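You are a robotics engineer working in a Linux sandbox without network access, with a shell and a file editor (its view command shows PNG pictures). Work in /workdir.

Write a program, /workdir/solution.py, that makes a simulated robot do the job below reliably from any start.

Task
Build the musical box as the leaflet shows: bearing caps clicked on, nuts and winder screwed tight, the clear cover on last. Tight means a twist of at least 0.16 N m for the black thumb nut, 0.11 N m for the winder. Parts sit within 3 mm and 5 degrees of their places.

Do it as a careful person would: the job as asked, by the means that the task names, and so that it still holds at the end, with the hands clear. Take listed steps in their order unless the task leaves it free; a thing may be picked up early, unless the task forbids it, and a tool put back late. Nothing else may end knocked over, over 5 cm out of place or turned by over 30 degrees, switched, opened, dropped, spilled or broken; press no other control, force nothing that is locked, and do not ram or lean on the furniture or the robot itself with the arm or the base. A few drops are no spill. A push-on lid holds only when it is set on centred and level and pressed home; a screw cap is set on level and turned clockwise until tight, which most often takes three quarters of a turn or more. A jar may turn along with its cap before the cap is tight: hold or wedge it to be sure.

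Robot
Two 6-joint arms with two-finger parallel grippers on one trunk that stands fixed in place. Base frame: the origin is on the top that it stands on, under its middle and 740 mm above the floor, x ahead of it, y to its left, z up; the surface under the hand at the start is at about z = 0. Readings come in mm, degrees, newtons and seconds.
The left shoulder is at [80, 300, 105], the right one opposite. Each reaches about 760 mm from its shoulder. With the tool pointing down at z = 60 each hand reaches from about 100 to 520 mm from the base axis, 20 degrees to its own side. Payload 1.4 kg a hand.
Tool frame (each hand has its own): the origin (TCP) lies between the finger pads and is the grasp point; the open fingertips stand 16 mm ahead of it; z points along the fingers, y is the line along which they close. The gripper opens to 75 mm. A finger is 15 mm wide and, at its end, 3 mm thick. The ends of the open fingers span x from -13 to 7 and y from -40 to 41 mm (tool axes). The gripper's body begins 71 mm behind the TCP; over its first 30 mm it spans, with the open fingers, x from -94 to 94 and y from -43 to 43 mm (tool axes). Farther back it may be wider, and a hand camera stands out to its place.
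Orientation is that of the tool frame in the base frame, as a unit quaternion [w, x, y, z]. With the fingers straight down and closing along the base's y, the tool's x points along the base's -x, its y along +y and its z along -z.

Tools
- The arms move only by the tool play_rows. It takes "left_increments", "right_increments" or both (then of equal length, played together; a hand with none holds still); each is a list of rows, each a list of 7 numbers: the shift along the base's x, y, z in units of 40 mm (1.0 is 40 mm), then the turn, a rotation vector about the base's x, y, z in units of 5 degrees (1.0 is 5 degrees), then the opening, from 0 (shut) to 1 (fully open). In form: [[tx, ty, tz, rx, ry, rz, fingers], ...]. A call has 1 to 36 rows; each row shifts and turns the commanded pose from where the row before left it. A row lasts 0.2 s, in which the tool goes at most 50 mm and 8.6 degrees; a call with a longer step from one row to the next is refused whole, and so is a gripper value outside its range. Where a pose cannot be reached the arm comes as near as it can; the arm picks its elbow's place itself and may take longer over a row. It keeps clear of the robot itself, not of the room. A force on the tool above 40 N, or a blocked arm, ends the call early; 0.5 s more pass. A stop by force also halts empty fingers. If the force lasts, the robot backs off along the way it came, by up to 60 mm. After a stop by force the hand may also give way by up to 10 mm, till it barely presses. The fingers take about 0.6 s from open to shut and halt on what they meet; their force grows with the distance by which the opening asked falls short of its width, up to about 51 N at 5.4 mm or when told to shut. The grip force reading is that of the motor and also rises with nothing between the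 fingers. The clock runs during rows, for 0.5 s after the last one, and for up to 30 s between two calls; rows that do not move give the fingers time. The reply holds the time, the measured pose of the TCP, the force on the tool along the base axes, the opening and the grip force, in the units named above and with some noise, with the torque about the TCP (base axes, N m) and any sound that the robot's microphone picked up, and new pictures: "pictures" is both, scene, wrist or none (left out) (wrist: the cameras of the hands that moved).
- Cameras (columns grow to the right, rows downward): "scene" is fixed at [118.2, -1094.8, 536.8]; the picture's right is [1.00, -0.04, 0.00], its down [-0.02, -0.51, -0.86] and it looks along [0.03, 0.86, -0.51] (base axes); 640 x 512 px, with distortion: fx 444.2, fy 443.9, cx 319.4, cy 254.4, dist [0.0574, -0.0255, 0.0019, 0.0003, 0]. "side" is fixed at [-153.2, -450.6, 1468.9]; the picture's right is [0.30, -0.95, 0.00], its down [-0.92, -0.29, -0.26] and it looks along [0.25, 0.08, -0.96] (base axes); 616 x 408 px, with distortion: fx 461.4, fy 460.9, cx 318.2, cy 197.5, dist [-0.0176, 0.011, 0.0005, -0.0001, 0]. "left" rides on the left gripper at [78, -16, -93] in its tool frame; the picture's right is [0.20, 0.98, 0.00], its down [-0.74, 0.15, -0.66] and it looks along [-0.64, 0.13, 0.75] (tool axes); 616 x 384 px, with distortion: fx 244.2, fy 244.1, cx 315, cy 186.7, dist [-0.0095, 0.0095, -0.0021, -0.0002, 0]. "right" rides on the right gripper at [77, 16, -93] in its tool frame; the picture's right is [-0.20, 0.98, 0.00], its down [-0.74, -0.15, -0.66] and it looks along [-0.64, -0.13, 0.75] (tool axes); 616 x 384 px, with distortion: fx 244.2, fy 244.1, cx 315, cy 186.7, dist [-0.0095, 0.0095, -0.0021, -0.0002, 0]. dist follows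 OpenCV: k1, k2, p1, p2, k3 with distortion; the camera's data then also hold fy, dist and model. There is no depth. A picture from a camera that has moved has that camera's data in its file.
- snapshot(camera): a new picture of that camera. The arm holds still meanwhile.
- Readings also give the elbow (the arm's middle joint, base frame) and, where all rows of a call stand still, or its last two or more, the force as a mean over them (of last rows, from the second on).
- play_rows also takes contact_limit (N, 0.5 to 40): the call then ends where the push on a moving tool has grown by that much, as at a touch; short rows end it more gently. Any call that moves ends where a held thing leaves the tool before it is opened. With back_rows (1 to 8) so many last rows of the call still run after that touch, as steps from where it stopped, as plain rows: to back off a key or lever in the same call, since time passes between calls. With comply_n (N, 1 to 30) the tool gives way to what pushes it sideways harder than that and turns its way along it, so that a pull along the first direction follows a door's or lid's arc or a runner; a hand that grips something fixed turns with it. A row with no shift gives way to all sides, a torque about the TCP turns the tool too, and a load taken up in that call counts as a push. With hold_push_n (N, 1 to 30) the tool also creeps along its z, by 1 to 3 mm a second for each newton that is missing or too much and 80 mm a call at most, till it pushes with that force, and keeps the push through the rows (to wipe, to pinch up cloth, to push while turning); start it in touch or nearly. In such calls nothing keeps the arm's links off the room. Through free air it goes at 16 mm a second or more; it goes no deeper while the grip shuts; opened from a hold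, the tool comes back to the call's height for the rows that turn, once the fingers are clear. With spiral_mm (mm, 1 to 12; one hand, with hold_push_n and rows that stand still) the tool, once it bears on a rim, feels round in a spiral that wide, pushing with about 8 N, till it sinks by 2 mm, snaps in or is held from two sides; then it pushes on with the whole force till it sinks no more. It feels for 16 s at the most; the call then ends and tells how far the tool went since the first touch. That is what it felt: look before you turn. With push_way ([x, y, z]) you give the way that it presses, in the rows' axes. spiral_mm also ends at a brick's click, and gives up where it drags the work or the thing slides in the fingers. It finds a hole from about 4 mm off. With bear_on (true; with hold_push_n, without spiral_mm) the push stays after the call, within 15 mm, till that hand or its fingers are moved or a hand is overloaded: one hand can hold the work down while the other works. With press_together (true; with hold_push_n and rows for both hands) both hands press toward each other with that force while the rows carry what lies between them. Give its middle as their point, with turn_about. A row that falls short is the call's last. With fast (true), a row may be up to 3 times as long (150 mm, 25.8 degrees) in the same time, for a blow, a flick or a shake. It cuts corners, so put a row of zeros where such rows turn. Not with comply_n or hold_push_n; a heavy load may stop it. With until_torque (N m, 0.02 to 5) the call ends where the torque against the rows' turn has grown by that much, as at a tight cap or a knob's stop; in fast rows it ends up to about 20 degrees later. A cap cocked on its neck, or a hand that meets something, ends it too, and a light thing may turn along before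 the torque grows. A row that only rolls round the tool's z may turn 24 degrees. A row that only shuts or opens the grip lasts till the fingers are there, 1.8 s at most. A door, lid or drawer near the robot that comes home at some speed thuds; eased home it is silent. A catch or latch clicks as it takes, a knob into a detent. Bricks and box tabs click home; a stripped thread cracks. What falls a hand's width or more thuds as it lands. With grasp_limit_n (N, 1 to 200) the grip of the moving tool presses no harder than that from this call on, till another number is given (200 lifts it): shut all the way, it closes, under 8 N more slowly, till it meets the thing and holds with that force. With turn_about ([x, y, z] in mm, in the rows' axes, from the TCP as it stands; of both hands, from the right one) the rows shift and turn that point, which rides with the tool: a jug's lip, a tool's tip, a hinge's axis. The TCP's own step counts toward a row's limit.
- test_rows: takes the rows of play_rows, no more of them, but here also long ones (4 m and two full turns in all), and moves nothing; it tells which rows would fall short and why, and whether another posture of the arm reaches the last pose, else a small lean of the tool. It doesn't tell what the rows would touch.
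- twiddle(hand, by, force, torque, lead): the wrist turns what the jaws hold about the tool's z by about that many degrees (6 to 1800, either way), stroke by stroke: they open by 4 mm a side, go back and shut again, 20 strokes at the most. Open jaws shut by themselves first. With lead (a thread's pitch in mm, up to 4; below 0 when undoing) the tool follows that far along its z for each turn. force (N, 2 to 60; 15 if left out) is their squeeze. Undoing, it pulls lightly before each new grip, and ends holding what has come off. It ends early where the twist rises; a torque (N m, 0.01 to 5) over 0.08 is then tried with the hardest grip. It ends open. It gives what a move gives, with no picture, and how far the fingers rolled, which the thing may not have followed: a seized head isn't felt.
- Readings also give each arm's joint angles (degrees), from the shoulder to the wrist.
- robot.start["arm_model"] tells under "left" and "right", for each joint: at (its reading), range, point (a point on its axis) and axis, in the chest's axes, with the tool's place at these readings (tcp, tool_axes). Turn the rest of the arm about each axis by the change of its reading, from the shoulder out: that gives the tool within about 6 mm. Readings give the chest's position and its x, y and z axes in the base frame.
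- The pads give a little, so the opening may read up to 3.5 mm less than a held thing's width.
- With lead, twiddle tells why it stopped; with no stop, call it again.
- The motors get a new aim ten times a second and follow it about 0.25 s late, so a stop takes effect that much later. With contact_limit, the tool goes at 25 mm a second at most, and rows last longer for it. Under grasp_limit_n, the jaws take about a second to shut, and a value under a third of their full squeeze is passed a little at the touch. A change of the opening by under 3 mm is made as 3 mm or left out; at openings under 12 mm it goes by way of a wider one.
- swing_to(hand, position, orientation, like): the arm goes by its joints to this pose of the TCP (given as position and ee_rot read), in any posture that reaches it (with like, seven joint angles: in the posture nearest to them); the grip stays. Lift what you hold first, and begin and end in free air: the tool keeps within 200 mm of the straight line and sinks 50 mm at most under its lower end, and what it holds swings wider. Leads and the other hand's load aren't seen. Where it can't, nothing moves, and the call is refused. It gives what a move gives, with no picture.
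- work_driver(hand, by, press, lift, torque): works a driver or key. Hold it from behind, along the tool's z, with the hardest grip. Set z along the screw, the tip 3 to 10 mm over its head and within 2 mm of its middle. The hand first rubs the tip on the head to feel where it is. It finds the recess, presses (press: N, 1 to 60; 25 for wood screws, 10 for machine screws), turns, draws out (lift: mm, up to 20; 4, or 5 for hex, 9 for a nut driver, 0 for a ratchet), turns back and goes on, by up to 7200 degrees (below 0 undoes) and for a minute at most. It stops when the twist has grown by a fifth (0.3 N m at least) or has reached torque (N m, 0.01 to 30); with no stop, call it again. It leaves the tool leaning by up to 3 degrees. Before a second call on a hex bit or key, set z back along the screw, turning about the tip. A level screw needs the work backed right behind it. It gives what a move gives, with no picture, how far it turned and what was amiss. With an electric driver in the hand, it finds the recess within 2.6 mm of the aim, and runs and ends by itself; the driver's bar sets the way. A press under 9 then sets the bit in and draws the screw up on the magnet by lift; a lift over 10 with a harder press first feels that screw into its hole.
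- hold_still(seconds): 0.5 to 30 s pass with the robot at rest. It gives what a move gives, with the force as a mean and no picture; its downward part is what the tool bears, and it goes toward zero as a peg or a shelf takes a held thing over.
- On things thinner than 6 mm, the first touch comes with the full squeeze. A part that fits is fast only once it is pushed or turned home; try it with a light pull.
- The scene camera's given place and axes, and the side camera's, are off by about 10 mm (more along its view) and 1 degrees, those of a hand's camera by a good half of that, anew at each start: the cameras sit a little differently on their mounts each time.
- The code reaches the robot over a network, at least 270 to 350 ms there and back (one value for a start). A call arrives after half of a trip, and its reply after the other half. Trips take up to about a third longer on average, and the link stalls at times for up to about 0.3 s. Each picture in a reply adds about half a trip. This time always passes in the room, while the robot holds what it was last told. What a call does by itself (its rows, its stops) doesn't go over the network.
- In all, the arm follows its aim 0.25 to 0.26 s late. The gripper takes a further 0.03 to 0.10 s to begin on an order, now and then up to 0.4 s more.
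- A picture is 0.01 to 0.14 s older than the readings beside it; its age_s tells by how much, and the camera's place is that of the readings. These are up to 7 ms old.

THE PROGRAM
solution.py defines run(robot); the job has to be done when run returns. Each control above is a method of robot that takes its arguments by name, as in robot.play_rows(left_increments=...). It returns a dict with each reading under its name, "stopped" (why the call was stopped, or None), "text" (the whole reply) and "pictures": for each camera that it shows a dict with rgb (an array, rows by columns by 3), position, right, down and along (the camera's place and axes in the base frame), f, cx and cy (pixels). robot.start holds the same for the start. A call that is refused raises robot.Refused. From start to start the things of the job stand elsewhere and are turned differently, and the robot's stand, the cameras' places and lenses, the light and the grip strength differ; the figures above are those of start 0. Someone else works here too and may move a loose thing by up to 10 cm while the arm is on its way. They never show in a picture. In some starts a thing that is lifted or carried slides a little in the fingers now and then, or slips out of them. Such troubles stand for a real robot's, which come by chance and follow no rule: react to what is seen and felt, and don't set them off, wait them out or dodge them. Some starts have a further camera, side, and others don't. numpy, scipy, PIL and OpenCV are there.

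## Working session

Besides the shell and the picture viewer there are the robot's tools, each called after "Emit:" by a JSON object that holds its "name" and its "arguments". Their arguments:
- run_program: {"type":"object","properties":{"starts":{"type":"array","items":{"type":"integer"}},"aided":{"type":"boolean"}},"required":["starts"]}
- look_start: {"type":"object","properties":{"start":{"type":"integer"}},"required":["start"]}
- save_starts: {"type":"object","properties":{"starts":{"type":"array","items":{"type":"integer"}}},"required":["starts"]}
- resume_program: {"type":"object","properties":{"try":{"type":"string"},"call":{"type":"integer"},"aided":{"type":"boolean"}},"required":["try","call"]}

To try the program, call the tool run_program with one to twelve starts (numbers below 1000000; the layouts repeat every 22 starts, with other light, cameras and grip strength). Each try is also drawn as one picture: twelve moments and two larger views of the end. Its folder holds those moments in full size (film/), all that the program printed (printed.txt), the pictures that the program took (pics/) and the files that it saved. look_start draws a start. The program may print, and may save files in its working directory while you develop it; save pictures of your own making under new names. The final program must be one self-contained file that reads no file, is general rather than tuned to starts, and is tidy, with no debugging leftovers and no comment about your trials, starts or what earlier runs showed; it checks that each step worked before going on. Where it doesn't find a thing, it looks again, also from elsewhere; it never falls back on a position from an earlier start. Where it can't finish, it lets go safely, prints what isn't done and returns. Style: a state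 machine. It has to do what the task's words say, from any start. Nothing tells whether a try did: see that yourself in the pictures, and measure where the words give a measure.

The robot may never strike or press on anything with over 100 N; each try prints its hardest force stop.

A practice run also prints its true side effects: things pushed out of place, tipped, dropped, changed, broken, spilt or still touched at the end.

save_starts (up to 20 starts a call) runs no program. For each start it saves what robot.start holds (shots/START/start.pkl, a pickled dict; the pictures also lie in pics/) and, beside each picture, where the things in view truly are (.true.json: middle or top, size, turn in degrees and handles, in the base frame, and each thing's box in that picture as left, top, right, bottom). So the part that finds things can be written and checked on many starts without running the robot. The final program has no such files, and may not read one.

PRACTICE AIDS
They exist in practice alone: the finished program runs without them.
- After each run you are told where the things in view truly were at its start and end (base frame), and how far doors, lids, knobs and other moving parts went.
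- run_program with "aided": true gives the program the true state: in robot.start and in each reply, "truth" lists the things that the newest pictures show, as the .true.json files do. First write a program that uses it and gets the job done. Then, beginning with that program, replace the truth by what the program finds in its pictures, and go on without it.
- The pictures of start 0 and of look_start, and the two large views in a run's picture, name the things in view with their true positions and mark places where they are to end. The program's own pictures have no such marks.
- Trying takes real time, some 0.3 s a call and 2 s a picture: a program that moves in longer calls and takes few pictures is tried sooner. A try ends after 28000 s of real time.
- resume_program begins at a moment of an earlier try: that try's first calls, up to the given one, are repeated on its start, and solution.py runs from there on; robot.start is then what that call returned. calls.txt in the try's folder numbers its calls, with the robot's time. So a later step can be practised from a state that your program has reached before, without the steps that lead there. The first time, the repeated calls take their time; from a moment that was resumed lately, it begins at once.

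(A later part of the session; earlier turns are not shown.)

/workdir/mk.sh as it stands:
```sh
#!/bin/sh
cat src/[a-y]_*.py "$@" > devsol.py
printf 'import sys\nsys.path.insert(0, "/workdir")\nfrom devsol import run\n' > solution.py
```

View /workdir/v/a.png

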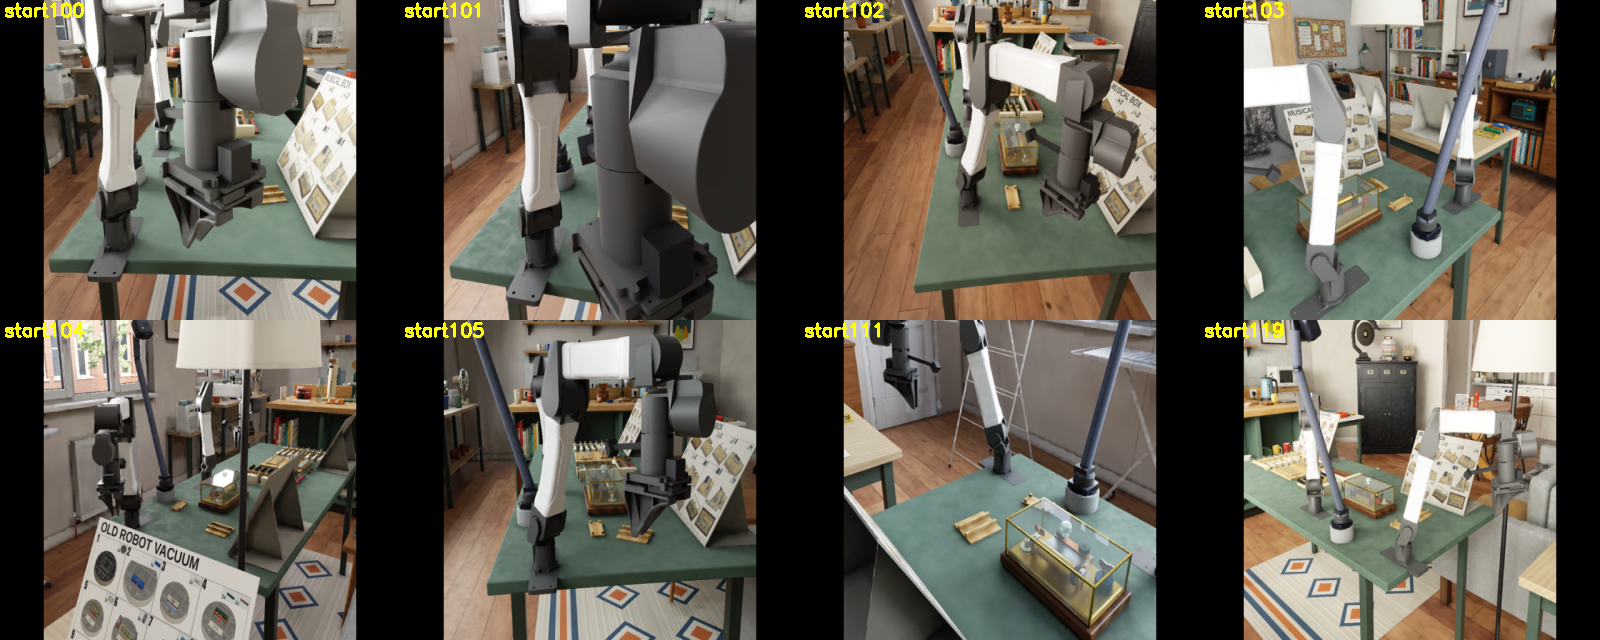

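Emit:
{"name": "run_program", "arguments": {"starts": [106,107,108,109,110,112,113,114]}}

```text
start 106: the program ran to its end; ended at 1193 s after 571 calls; force stops 0; side effects: none; picture: runs/041_start106/film.png
truly, at the start (base frame, mm): pinned cylinder middle [104.0, 11.0, 20.0], turned -82.0 degrees; steel comb middle [405.0, -125.0, 17.0], turned -67.0 degrees; copper clamp bar middle [461.0, -101.0, 16.0], turned -67.0 degrees; spring barrel middle [251.0, -94.0, 11.0], turned 41.0 degrees; governor wheel middle [135.0, -119.0, 9.0], turned 167.0 degrees; air brake middle [382.0, -261.0, 12.0], turned 106.0 degrees; clear cover middle [443.0, 163.0, 50.0], turned -92.0 degrees; bearing cap middle [323.0, -27.0, 5.0], turned 43.0 degrees; bearing cap middle [314.0, -243.0, 5.0], turned -136.0 degrees; black thumb nut middle [222.0, -207.0, 7.0], turned -178.0 degrees; black thumb nut middle [292.0, -156.0, 7.0], turned -139.0 degrees; winder middle [420.0, 0.0, 6.0], turned -17.0 degrees; key block middle [412.0, 438.0, 29.0], turned -90.0 degrees; comb rest middle [423.0, -117.0, 7.0], turned -67.0 degrees; key block middle [255.0, 438.0, 29.0], turned -90.0 degrees; musical box base middle [275.0, 140.0, 37.0], turned -90.0 degrees
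truly, at the end (base frame, mm): pinned cylinder middle [297.0, 137.0, 58.0], turned -90.0 degrees; steel comb middle [253.0, 135.0, 56.0], turned -90.0 degrees; copper clamp bar middle [238.0, 136.0, 61.0], turned -90.0 degrees; spring barrel middle [250.0, 231.0, 45.0], turned 84.0 degrees; governor wheel middle [296.0, 49.0, 43.0], turned 151.0 degrees; air brake middle [252.0, 48.0, 49.0], turned -91.0 degrees; clear cover middle [275.0, 140.0, 74.0], turned -90.0 degrees; bearing cap middle [296.0, 202.0, 64.0], turned -90.0 degrees; bearing cap middle [296.0, 73.0, 64.0], turned -90.0 degrees; black thumb nut middle [238.0, 104.0, 69.0], turned -143.0 degrees; black thumb nut middle [238.0, 168.0, 69.0], turned -125.0 degrees; winder middle [250.0, 231.0, 71.0], turned -164.0 degrees; key block middle [255.0, 438.0, 29.0], turned -90.0 degrees; black piano key middle [190.0, 585.0, 15.0], turned -180.0 degrees; black piano key middle [232.0, 585.0, 15.0], turned -180.0 degrees; black piano key middle [274.0, 585.0, 15.0], turned -180.0 degrees
The musical box is built.

start 107: the program ran to its end; ended at 1149 s after 580 calls; force stops 0; side effects: none; picture: runs/041_start107/film.png
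truly, at the start (base frame, mm): pinned cylinder middle [367.0, -617.0, 15.0], turned -12.0 degrees; steel comb middle [374.0, -382.0, 17.0], turned -91.0 degrees; copper clamp bar middle [435.0, -383.0, 16.0], turned -91.0 degrees; spring barrel middle [233.0, -527.0, 11.0], turned 177.0 degrees; governor wheel middle [131.0, -382.0, 9.0], turned -153.0 degrees; air brake middle [447.0, -476.0, 12.0], turned -67.0 degrees; clear cover middle [441.0, -185.0, 50.0], turned -88.0 degrees; bearing cap middle [392.0, -479.0, 5.0], turned 153.0 degrees; bearing cap middle [288.0, -521.0, 5.0], turned 178.0 degrees; black thumb nut middle [167.0, -589.0, 7.0], turned 115.0 degrees; black thumb nut middle [165.0, -234.0, 7.0], turned 7.0 degrees; winder middle [289.0, -357.0, 6.0], turned 38.0 degrees; front strip middle [403.0, 310.0, 12.0], turned -90.0 degrees; fall board middle [447.0, 310.0, 15.0], turned -90.0 degrees; black piano key middle [358.0, 285.0, 15.0], turned -180.0 degrees; black piano key middle [316.0, 285.0, 15.0], turned -180.0 degrees
truly, at the end (base frame, mm): pinned cylinder middle [295.0, -164.0, 58.0], turned -90.0 degrees; steel comb middle [252.0, -165.0, 56.0], turned -90.0 degrees; copper clamp bar middle [237.0, -165.0, 61.0], turned 90.0 degrees; spring barrel middle [249.0, -70.0, 45.0], turned -31.0 degrees; governor wheel middle [296.0, -252.0, 43.0], turned 106.0 degrees; air brake middle [252.0, -253.0, 49.0], turned 90.0 degrees; clear cover middle [275.0, -160.0, 74.0], turned -90.0 degrees; bearing cap middle [296.0, -228.0, 64.0], turned -89.0 degrees; bearing cap middle [295.0, -99.0, 64.0], turned 91.0 degrees; black thumb nut middle [237.0, -133.0, 69.0], turned 178.0 degrees; black thumb nut middle [238.0, -197.0, 69.0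], turned -52.0 degrees; winder middle [249.0, -70.0, 71.0], turned -75.0 degrees; cylinder rest middle [220.0, -400.0, 7.0], turned -90.0 degrees; black piano key middle [190.0, 285.0, 15.0], turned -180.0 degrees; black piano key middle [232.0, 285.0, 15.0], turned -180.0 degrees; black piano key middle [274.0, 285.0, 15.0], turned -180.0 degrees
Setback with the wheel: the arm was stopped on its way.
Setback with the cover: it is not where it was.
The musical box is built.

start 108: the program ran to its end; ended at 1230 s after 641 calls; force stops 0; side effects: none; picture: runs/041_start108/film.png
truly, at the start (base frame, mm): pinned cylinder middle [62.0, -107.0, 18.0], turned 161.0 degrees; steel comb middle [313.0, -179.0, 17.0], turned -85.0 degrees; copper clamp bar middle [374.0, -173.0, 16.0], turned -85.0 degrees; spring barrel middle [227.0, -296.0, 11.0], turned -89.0 degrees; governor wheel middle [387.0, -318.0, 9.0], turned 157.0 degrees; air brake middle [425.0, -245.0, 12.0], turned 127.0 degrees; clear cover middle [448.0, 40.0, 50.0], turned -90.0 degrees; bearing cap middle [375.0, -375.0, 5.0], turned 16.0 degrees; bearing cap middle [188.0, -373.0, 5.0], turned 27.0 degrees; black thumb nut middle [186.0, -217.0, 7.0], turned 136.0 degrees; black thumb nut middle [322.0, -294.0, 7.0], turned 59.0 degrees; winder middle [451.0, -159.0, 6.0], turned 51.0 degrees; key block middle [412.0, 338.0, 29.0], turned -90.0 degrees; key block middle [255.0, 338.0, 29.0], turned -90.0 degrees; comb rest middle [333.0, -177.0, 7.0], turned -85.0 degrees; black piano key middle [358.0, 485.0, 15.0], turned -180.0 degrees
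truly, at the end (base frame, mm): pinned cylinder middle [297.0, 36.0, 58.0], turned -90.0 degrees; steel comb middle [254.0, 34.0, 56.0], turned -91.0 degrees; copper clamp bar middle [239.0, 36.0, 61.0], turned -90.0 degrees; spring barrel middle [251.0, 130.0, 45.0], turned -176.0 degrees; governor wheel middle [296.0, -52.0, 43.0], turned 113.0 degrees; air brake middle [253.0, -52.0, 49.0], turned -90.0 degrees; clear cover middle [275.0, 39.0, 74.0], turned -90.0 degrees; bearing cap middle [297.0, 101.0, 64.0], turned 90.0 degrees; bearing cap middle [297.0, -28.0, 64.0], turned -90.0 degrees; black thumb nut middle [239.0, 3.0, 69.0], turned -144.0 degrees; black thumb nut middle [239.0, 67.0, 69.0], turned 120.0 degrees; winder middle [251.0, 130.0, 71.0], turned 156.0 degrees; black piano key middle [190.0, 485.0, 15.0], turned -180.0 degrees; black piano key middle [232.0, 485.0, 15.0], turned -180.0 degrees; black piano key middle [274.0, 485.0, 15.0], turned -180.0 degrees; key block middle [255.0, 338.0, 29.0], turned -90.0 degrees
Setback with the cap: it slipped out of the fingers.
The musical box is built.

start 109: the program ran to its end; ended at 1713 s after 1117 calls; force stops 0; side effects: none; picture: runs/041_start109/film.png
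truly, at the start (base frame, mm): pinned cylinder middle [22.0, -117.0, 18.0], turned 161.0 degrees; steel comb middle [369.0, -171.0, 17.0], turned -118.0 degrees; copper clamp bar middle [423.0, -200.0, 16.0], turned -118.0 degrees; spring barrel middle [264.0, -316.0, 11.0], turned -108.0 degrees; governor wheel middle [200.0, -243.0, 9.0], turned 55.0 degrees; air brake middle [226.0, -190.0, 12.0], turned 159.0 degrees; clear cover middle [386.0, 83.0, 50.0], turned -92.0 degrees; bearing cap middle [349.0, -291.0, 5.0], turned -123.0 degrees; bearing cap middle [197.0, -318.0, 5.0], turned 36.0 degrees; black thumb nut middle [234.0, -100.0, 7.0], turned 109.0 degrees; black thumb nut middle [324.0, -351.0, 7.0], turned -48.0 degrees; winder middle [182.0, -107.0, 6.0], turned 170.0 degrees; key block middle [362.0, 388.0, 29.0], turned -90.0 degrees; comb rest middle [386.0, -181.0, 7.0], turned -118.0 degrees; musical box leaflet middle [569.0, -110.0, 133.0], turned -90.0 degrees; black piano key middle [308.0, 535.0, 15.0], turned -180.0 degrees
truly, at the end (base frame, mm): pinned cylinder middle [251.0, 86.0, 52.0], turned -85.0 degrees; steel comb middle [202.0, 87.0, 56.0], turned -91.0 degrees; copper clamp bar middle [187.0, 87.0, 61.0], turned -91.0 degrees; spring barrel middle [200.0, 181.0, 45.0], turned -94.0 degrees; governor wheel middle [244.0, -1.0, 43.0], turned -112.0 degrees; air brake middle [200.0, -1.0, 49.0], turned -91.0 degrees; clear cover middle [223.0, 91.0, 74.0], turned -91.0 degrees; bearing cap middle [246.0, 152.0, 64.0], turned -89.0 degrees; bearing cap middle [244.0, 23.0, 64.0], turned -92.0 degrees; black thumb nut middle [187.0, 118.0, 69.0], turned -180.0 degrees; black thumb nut middle [187.0, 55.0, 69.0], turned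 -10.0 degrees; winder middle [200.0, 181.0, 71.0], turned 23.0 degrees; key block middle [362.0, 388.0, 29.0], turned -90.0 degrees; musical box base middle [223.0, 91.0, 37.0], turned -91.0 degrees; comb rest middle [387.0, -181.0, 7.0], turned -118.0 degrees
Setback with the cap: no hand can take it to its place.
The musical box is built.

start 110: the program ran to its end; ended at 1297 s after 753 calls; force stops 0; side effects: none; picture: runs/041_start110/film.png
truly, at the start (base frame, mm): pinned cylinder middle [12.0, -473.0, 15.0], turned -144.0 degrees; steel comb middle [375.0, -400.0, 17.0], turned -90.0 degrees; copper clamp bar middle [436.0, -400.0, 16.0], turned -90.0 degrees; spring barrel middle [143.0, -504.0, 11.0], turned 92.0 degrees; governor wheel middle [359.0, -519.0, 9.0], turned 63.0 degrees; air brake middle [383.0, -308.0, 12.0], turned -179.0 degrees; clear cover middle [442.0, -123.0, 50.0], turned -89.0 degrees; bearing cap middle [300.0, -350.0, 5.0], turned -164.0 degrees; bearing cap middle [303.0, -402.0, 5.0], turned 122.0 degrees; black thumb nut middle [74.0, -601.0, 7.0], turned 31.0 degrees; black thumb nut middle [477.0, -471.0, 7.0], turned 171.0 degrees; winder middle [391.0, -599.0, 6.0], turned -48.0 degrees; front strip middle [403.0, 310.0, 12.0], turned -90.0 degrees; fall board middle [447.0, 310.0, 15.0], turned -90.0 degrees; black piano key middle [358.0, 285.0, 15.0], turned -180.0 degrees; black piano key middle [316.0, 285.0, 15.0], turned -180.0 degrees
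truly, at the end (base frame, mm): pinned cylinder middle [297.0, -165.0, 58.0], turned -90.0 degrees; steel comb middle [254.0, -166.0, 56.0], turned -90.0 degrees; copper clamp bar middle [238.0, -166.0, 61.0], turned 90.0 degrees; spring barrel middle [250.0, -70.0, 45.0], turned 57.0 degrees; governor wheel middle [296.0, -253.0, 43.0], turned -12.0 degrees; air brake middle [252.0, -253.0, 49.0], turned -90.0 degrees; clear cover middle [275.0, -160.0, 74.0], turned -90.0 degrees; bearing cap middle [296.0, -99.0, 64.0], turned 91.0 degrees; bearing cap middle [297.0, -228.0, 64.0], turned -90.0 degrees; black thumb nut middle [239.0, -198.0, 69.0], turned 46.0 degrees; black thumb nut middle [238.0, -134.0, 69.0], turned 17.0 degrees; winder middle [250.0, -70.0, 71.0], turned -44.0 degrees; cylinder rest middle [220.0, -400.0, 7.0], turned -90.0 degrees; black piano key middle [190.0, 285.0, 15.0], turned -180.0 degrees; black piano key middle [232.0, 285.0, 15.0], turned -180.0 degrees; comb rest middle [395.0, -400.0, 7.0], turned -90.0 degrees
Setback with the cap: it is not where it was.
The musical box is built.

start 112: the program ran to its end; ended at 1410 s after 1003 calls; force stops 0; side effects: none; picture: runs/041_start112/film.png
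truly, at the start (base frame, mm): pinned cylinder middle [219.0, -239.0, 20.0], turned -80.0 degrees; steel comb middle [298.0, -180.0, 17.0], turned -87.0 degrees; copper clamp bar middle [359.0, -177.0, 16.0], turned -87.0 degrees; spring barrel middle [193.0, -391.0, 11.0], turned 109.0 degrees; governor wheel middle [151.0, -307.0, 9.0], turned 44.0 degrees; air brake middle [432.0, -316.0, 12.0], turned -121.0 degrees; clear cover middle [441.0, 49.0, 50.0], turned -88.0 degrees; bearing cap middle [294.0, -384.0, 5.0], turned -23.0 degrees; bearing cap middle [446.0, -236.0, 5.0], turned -75.0 degrees; black thumb nut middle [329.0, -290.0, 7.0], turned 158.0 degrees; black thumb nut middle [420.0, -181.0, 7.0], turned -65.0 degrees; winder middle [119.0, -125.0, 6.0], turned -134.0 degrees; key block middle [412.0, 338.0, 29.0], turned -90.0 degrees; key block middle [255.0, 338.0, 29.0], turned -90.0 degrees; comb rest middle [318.0, -179.0, 7.0], turned -87.0 degrees; black piano key middle [358.0, 485.0, 15.0], turned -180.0 degrees
truly, at the end (base frame, mm): pinned cylinder middle [297.0, 36.0, 58.0], turned -90.0 degrees; steel comb middle [254.0, 36.0, 56.0], turned -90.0 degrees; copper clamp bar middle [239.0, 35.0, 61.0], turned -90.0 degrees; spring barrel middle [251.0, 130.0, 45.0], turned 46.0 degrees; governor wheel middle [297.0, -52.0, 43.0], turned -132.0 degrees; air brake middle [253.0, -52.0, 49.0], turned -90.0 degrees; clear cover middle [274.0, 40.0, 74.0], turned -90.0 degrees; bearing cap middle [297.0, -27.0, 64.0], turned 90.0 degrees; bearing cap middle [297.0, 102.0, 64.0], turned -90.0 degrees; black thumb nut middle [239.0, 3.0, 69.0], turned 145.0 degrees; black thumb nut middle [239.0, 67.0, 69.0], turned -65.0 degrees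; winder middle [251.0, 130.0, 71.0], turned 123.0 degrees; black piano key middle [190.0, 485.0, 15.0], turned -180.0 degrees; black piano key middle [232.0, 485.0, 15.0], turned -180.0 degrees; black piano key middle [274.0, 485.0, 15.0], turned -180.0 degrees; key block middle [255.0, 338.0, 29.0], turned -90.0 degrees
Setback with the wheel: the arm was stopped on its way.
The musical box is built.

start 113: the program ran to its end; ended at 1346 s after 807 calls; force stops 0; side effects: none; picture: runs/041_start113/film.png
truly, at the start (base frame, mm): pinned cylinder middle [113.0, 28.0, 15.0], turned -63.0 degrees; steel comb middle [375.0, -100.0, 17.0], turned -90.0 degrees; copper clamp bar middle [436.0, -100.0, 16.0], turned -90.0 degrees; spring barrel middle [116.0, -174.0, 11.0], turned 179.0 degrees; governor wheel middle [481.0, -119.0, 9.0], turned -49.0 degrees; air brake middle [355.0, -265.0, 12.0], turned -180.0 degrees; clear cover middle [441.0, 156.0, 50.0], turned -91.0 degrees; bearing cap middle [224.0, -206.0, 5.0], turned -132.0 degrees; bearing cap middle [320.0, -117.0, 5.0], turned -43.0 degrees; black thumb nut middle [321.0, -191.0, 7.0], turned 141.0 degrees; black thumb nut middle [300.0, -262.0, 7.0], turned 142.0 degrees; winder middle [437.0, -16.0, 6.0], turned -169.0 degrees; key block middle [412.0, 438.0, 29.0], turned -90.0 degrees; key block middle [255.0, 438.0, 29.0], turned -90.0 degrees; musical box base middle [275.0, 140.0, 37.0], turned -90.0 degrees; comb rest middle [395.0, -100.0, 7.0], turned -90.0 degrees
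truly, at the end (base frame, mm): pinned cylinder middle [297.0, 136.0, 58.0], turned -90.0 degrees; steel comb middle [254.0, 135.0, 56.0], turned -90.0 degrees; copper clamp bar middle [238.0, 135.0, 61.0], turned -90.0 degrees; spring barrel middle [250.0, 230.0, 45.0], turned -114.0 degrees; governor wheel middle [297.0, 48.0, 43.0], turned -29.0 degrees; air brake middle [254.0, 48.0, 49.0], turned -90.0 degrees; clear cover middle [276.0, 140.0, 74.0], turned -90.0 degrees; bearing cap middle [297.0, 202.0, 64.0], turned 90.0 degrees; bearing cap middle [297.0, 73.0, 64.0], turned -91.0 degrees; black thumb nut middle [239.0, 167.0, 69.0], turned 104.0 degrees; black thumb nut middle [239.0, 103.0, 69.0], turned -124.0 degrees; winder middle [251.0, 230.0, 71.0], turned 45.0 degrees; key block middle [255.0, 438.0, 29.0], turned -90.0 degrees; black piano key middle [190.0, 585.0, 15.0], turned -180.0 degrees; black piano key middle [232.0, 585.0, 15.0], turned -180.0 degrees; black piano key middle [274.0, 585.0, 15.0], turned -180.0 degrees
The musical box is built.

start 114: the program ran to its end; ended at 1475 s after 979 calls; force stops 0; side effects: none; picture: runs/041_start114/film.png
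truly, at the start (base frame, mm): pinned cylinder middle [268.0, -85.0, 18.0], turned -49.0 degrees; steel comb middle [375.0, -100.0, 17.0], turned -90.0 degrees; copper clamp bar middle [436.0, -100.0, 16.0], turned -90.0 degrees; spring barrel middle [241.0, -248.0, 11.0], turned 40.0 degrees; governor wheel middle [155.0, -106.0, 9.0], turned 22.0 degrees; air brake middle [482.0, -17.0, 12.0], turned 91.0 degrees; clear cover middle [440.0, 137.0, 50.0], turned -92.0 degrees; bearing cap middle [234.0, -314.0, 5.0], turned -26.0 degrees; bearing cap middle [318.0, -259.0, 5.0], turned -56.0 degrees; black thumb nut middle [62.0, -61.0, 7.0], turned 37.0 degrees; black thumb nut middle [488.0, -108.0, 7.0], turned -19.0 degrees; winder middle [404.0, -190.0, 6.0], turned 161.0 degrees; key block middle [412.0, 438.0, 29.0], turned -90.0 degrees; key block middle [255.0, 438.0, 29.0], turned -90.0 degrees; musical box base middle [275.0, 140.0, 37.0], turned -90.0 degrees; comb rest middle [395.0, -100.0, 7.0], turned -90.0 degrees
truly, at the end (base frame, mm): pinned cylinder middle [297.0, 136.0, 58.0], turned -90.0 degrees; steel comb middle [254.0, 135.0, 56.0], turned -90.0 degrees; copper clamp bar middle [238.0, 134.0, 61.0], turned -90.0 degrees; spring barrel middle [251.0, 230.0, 45.0], turned -84.0 degrees; governor wheel middle [297.0, 48.0, 43.0], turned -116.0 degrees; air brake middle [253.0, 48.0, 49.0], turned 91.0 degrees; clear cover middle [276.0, 139.0, 74.0], turned -90.0 degrees; bearing cap middle [297.0, 201.0, 64.0], turned 90.0 degrees; bearing cap middle [297.0, 72.0, 64.0], turned -91.0 degrees; black thumb nut middle [239.0, 103.0, 69.0], turned -65.0 degrees; black thumb nut middle [239.0, 167.0, 69.0], turned 177.0 degrees; winder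 middle [250.0, 230.0, 71.0], turned 45.0 degrees; key block middle [255.0, 438.0, 29.0], turned -90.0 degrees; black piano key middle [190.0, 585.0, 15.0], turned -180.0 degrees; black piano key middle [232.0, 585.0, 15.0], turned -180.0 degrees; black piano key middle [274.0, 585.0, 15.0], turned -180.0 degrees
Setback with the bar: it slipped out of the fingers.
The musical box is built.
```

```bash
cd /workdir && ls runs/041_start109/pics | grep png | wc -l && ls runs/041_start109/pics | grep png | head -90 | tr '\n' ' '; ls runs/041_start109/film
```

```text
184
000_left.png 000_right.png 000_scene.png 000_side.png 004_left.png 007_left.png 012_right.png 014_right.png 017_right.png 019_right.png 022_right.png 025_right.png 028_right.png 030_right.png 033_right.png 036_right.png 039_right.png 041_right.png 044_right.png 049_left.png 052_left.png 054_left.png 057_left.png 070_right.png 072_right.png 074_right.png 078_right.png 080_right.png 082_right.png 090_right.png 092_right.png 095_right.png 100_right.png 1013_left.png 1014_left.png 1015_left.png 1018_left.png 101_right.png 1022_left.png 1024_right.png 1025_right.png 1035_right.png 1038_right.png 1042_right.png 1048_left.png 1049_left.png 1052_left.png 105_right.png 1065_left.png 1067_left.png 1071_left.png 1073_left.png 1074_left.png 108_right.png 1102_left.png 1108_right.png 1109_right.png 1113_right.png 1116_right.png 1118_right.png 1123_right.png 112_right.png 1133_right.png 1134_right.png 1138_right.png 1141_right.png 1142_right.png 1149_right.png 1154_right.png 1159_left.png 1160_left.png 1164_left.png 1168_left.png 1170_left.png 1175_left.png 117_right.png 120_right.png 121_right.png 126_right.png 148_right.png 153_right.png 170_right.png 171_right.png 176_right.png 194_right.png 199_right.png 215_right.png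 216_right.png 220_right.png 239_right.png 00_0s.png
01_78s.png
02_121s.png
03_195s.png
04_269s.png
05_413s.png
06_573s.png
07_826s.png
08_970s.png
09_1216s.png
10_1420s.png
11_1713s.png
```

View /workdir/runs/041_start109/film.png

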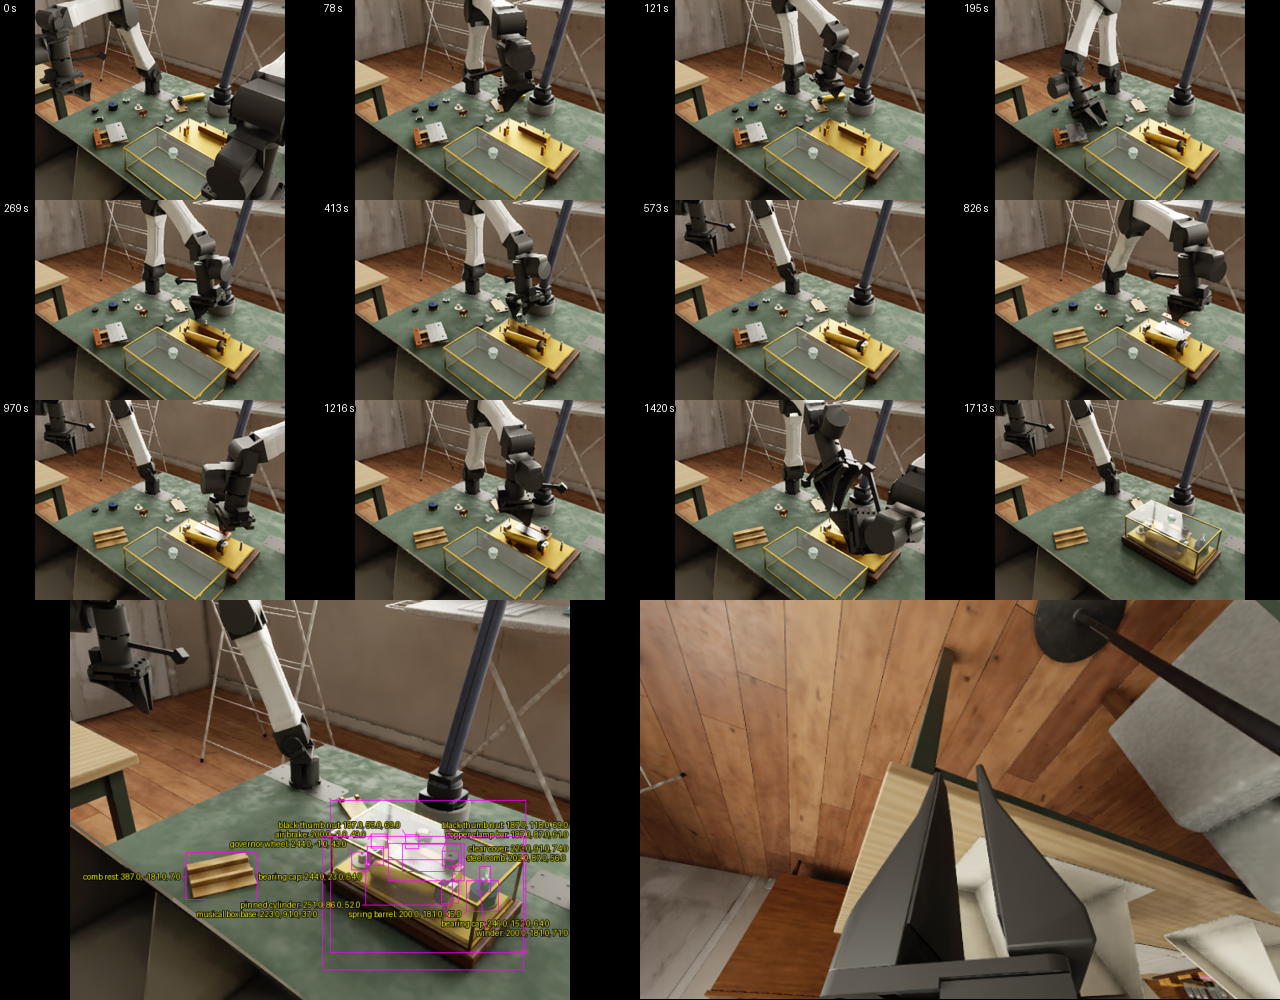

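```bash
cd /workdir && cat > mp.py <<'E'
import sys,glob,cv2,numpy as np,os
d=sys.argv[1]; a,b=int(sys.argv[2]),int(sys.argv[3]); W=int(sys.argv[4]) if len(sys.argv)>4 else 4
fs=sorted((int(os.path.basename(f).split('_')[0]),f) for f in glob.glob('runs/%s/pics/*.png'%d))
ims=[]
for n,f in fs:
    if a<=n<=b:
        im=cv2.imread(f); im=((im/255.)**.8*255).astype(np.uint8); im=cv2.resize(im,(1600//W,1600//W*384//616),interpolation=cv2.INTER_AREA)
        cv2.putText(im,os.path.basename(f)[:-4],(4,16),0,.55,(0,255,255),2); ims.append(im)
while len(ims)%W: ims.append(0*ims[0])
cv2.imwrite('v/a.png',np.vstack([np.hstack(ims[i:i+W]) for i in range(0,len(ims),W)]))
E
python mp.py 041_start109 70 153 4; sed -n 66,130p runs/041_start109/calls.txt | grep play | tr '\n' ';'
```

```text
66 140.4 s play_rows;67 142.3 s play_rows;68 143.7 s play_rows;69 145.0 s play_rows;70 147.3 s play_rows;71 149.2 s play_rows;72 150.7 s play_rows;73 152.2 s play_rows;75 155.8 s play_rows;77 160.9 s play_rows;81 169.2 s play_rows;82 171.1 s play_rows;83 172.7 s play_rows;84 174.0 s play_rows;85 176.0 s play_rows;86 177.6 s play_rows;87 178.9 s play_rows;88 180.4 s play_rows;91 189.6 s play_rows;92 191.3 s play_rows;93 193.1 s play_rows;94 194.6 s play_rows;95 196.1 s play_rows;98 204.1 s play_rows;99 205.9 s play_rows;100 207.6 s play_rows;101 209.5 s play_rows;102 210.8 s play_rows;103 212.3 s play_rows;124 223.6 s play_rows;125 225.3 s play_rows;126 227.4 s play_rows;127 228.9 s play_rows;128 230.4 s play_rows;
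```

View /workdir/v/a.png

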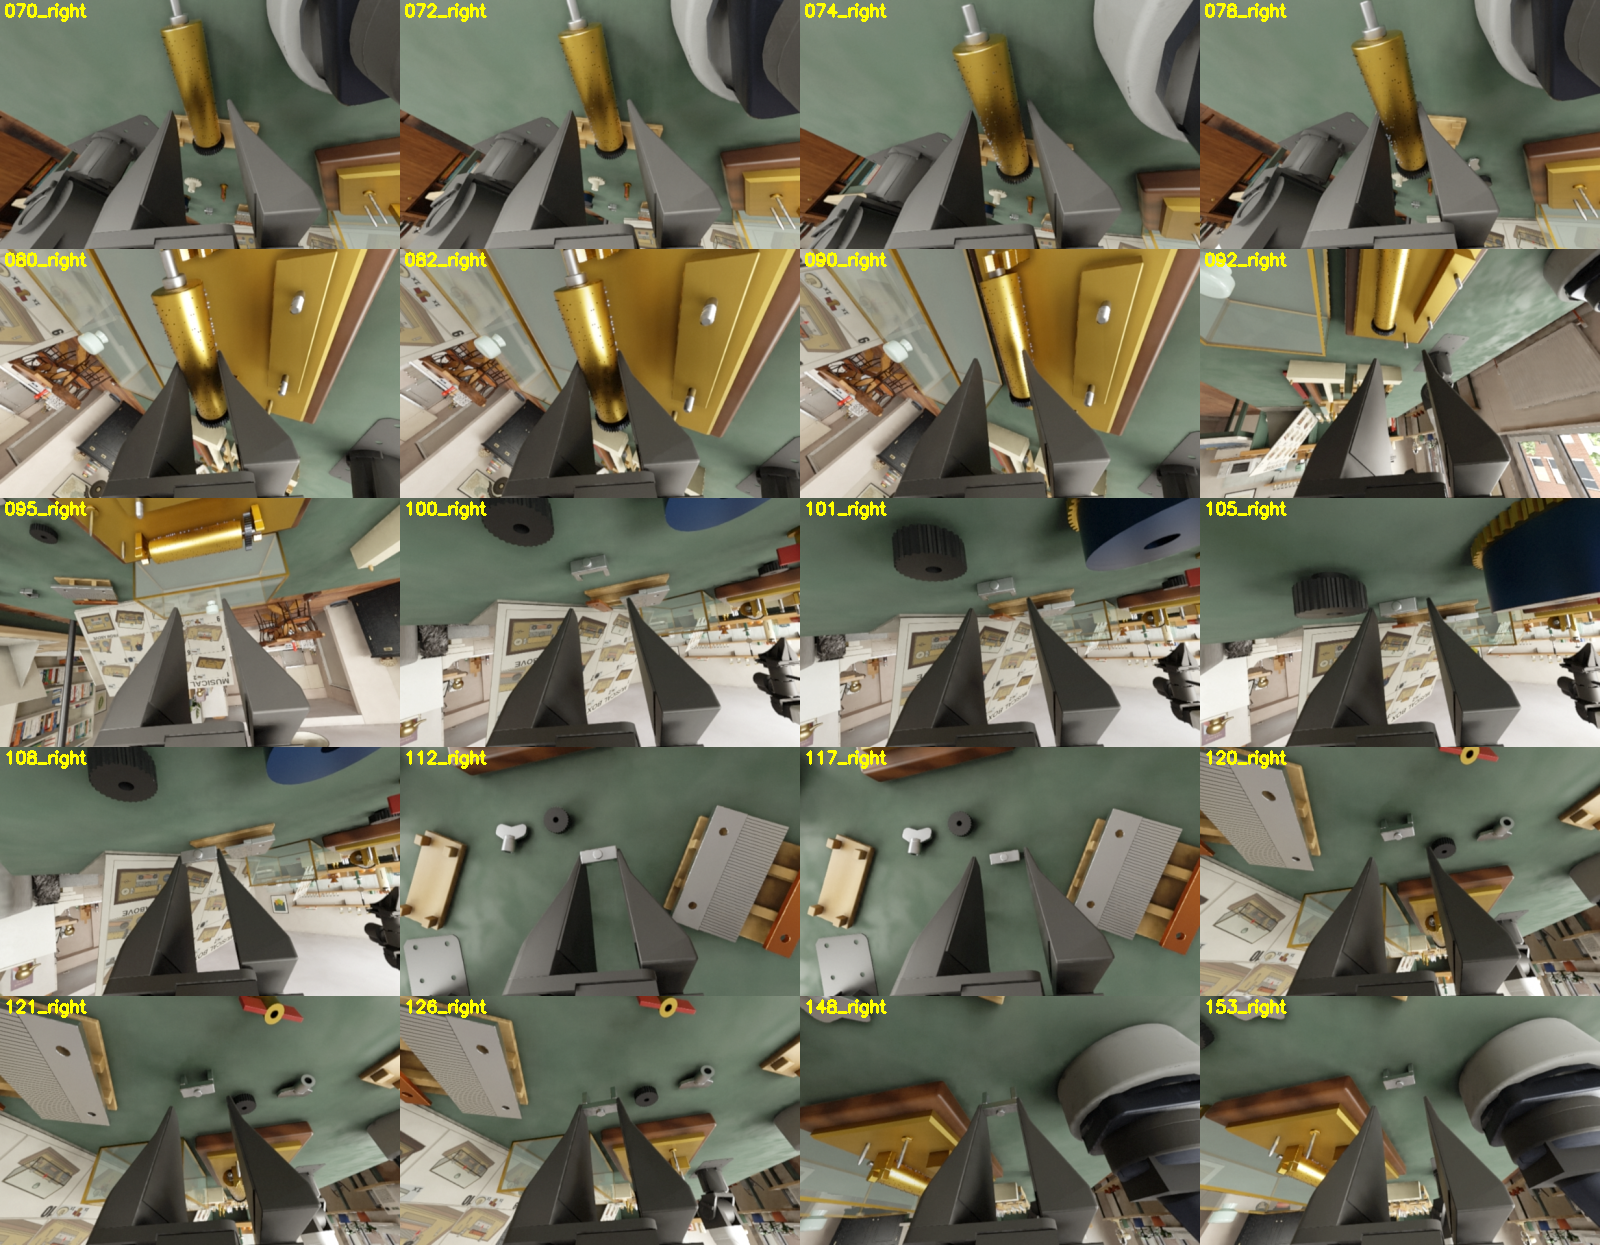

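```bash
cd /workdir && python - <<'E'
import cv2,numpy as np
d='runs/041_start109/pics/'
def c(n,x0,y0,x1,y1,s):
    im=cv2.imread(d+n+'.png')[y0:y1,x0:x1]; im=((im/255.)**.8*255).astype(np.uint8); return cv2.resize(im,None,fx=s,fy=s,interpolation=cv2.INTER_CUBIC)
a=c('082_right',200,0,400,200,2.5); b=c('090_right',220,0,420,200,2.5); e=c('092_right',220,0,420,200,2.5); f=c('095_right',170,0,470,120,5)
cv2.imwrite('v/a.png',np.vstack([np.hstack([a,b,e]),f]))
E
```

```text
(no output)
```

View /workdir/v/a.png

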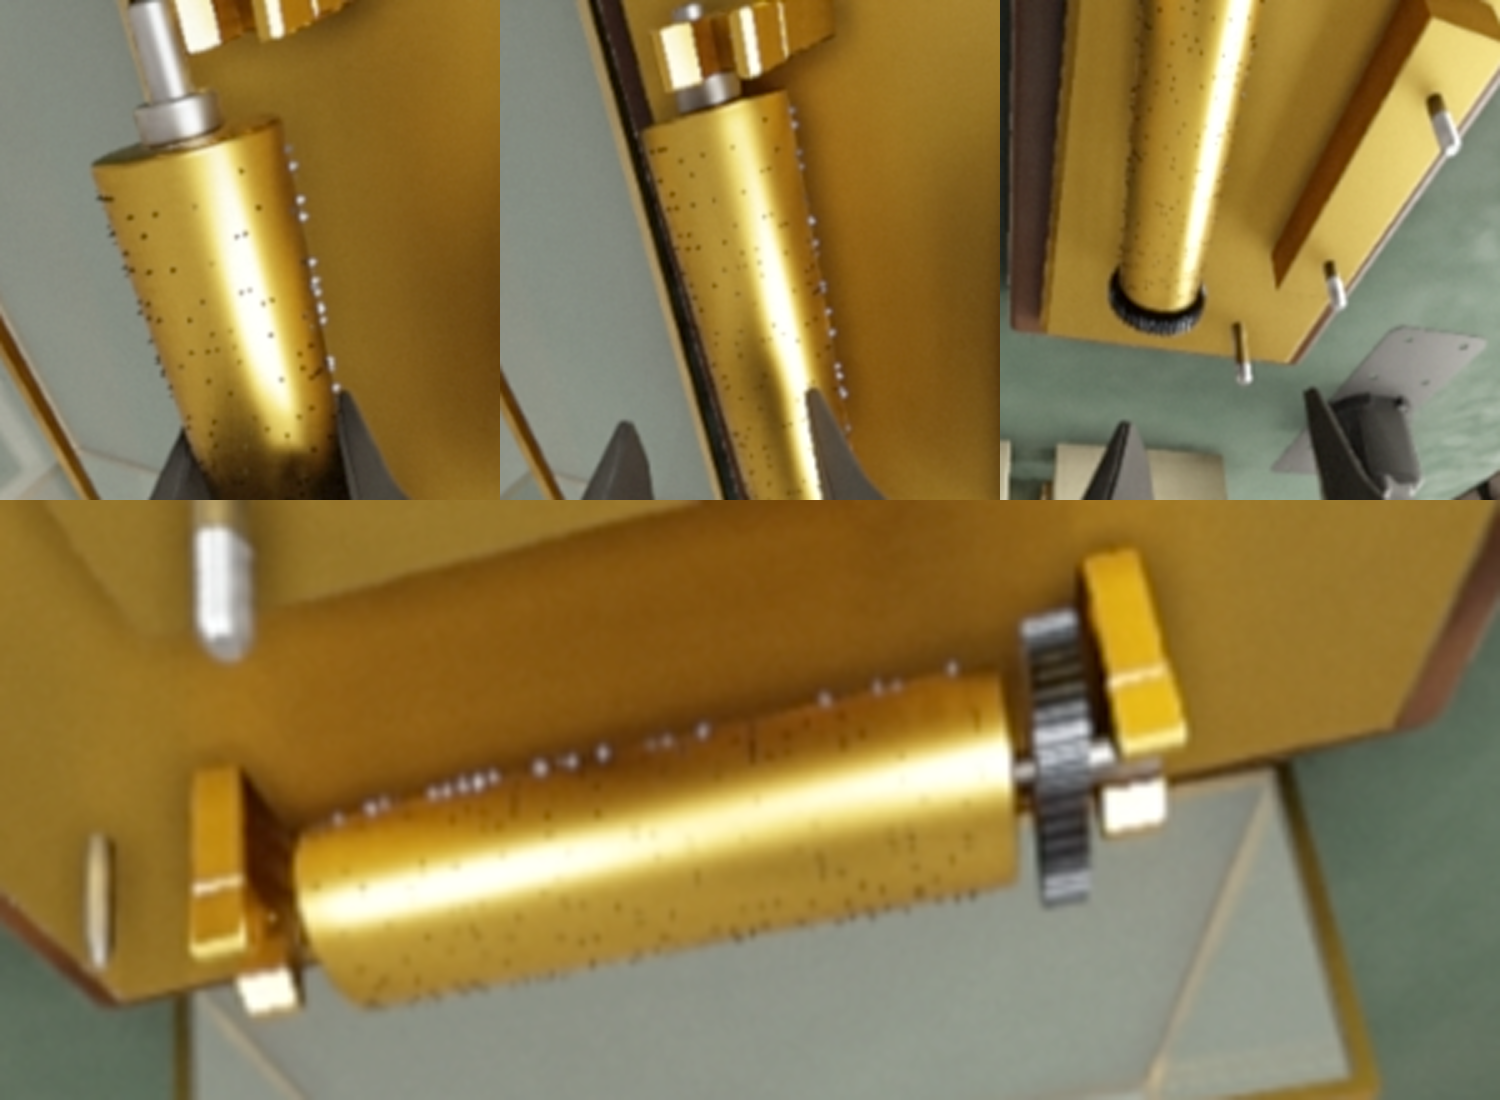

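```bash
cd /workdir && echo '{"subsets":{"109":[0,1,2],"131":[0,1,2],"153":[0,1],"130":[0,1],"103":[0],"111":[7]}}' > dev.json && ./mk.sh devhook.py
```

```text
(no output)
```

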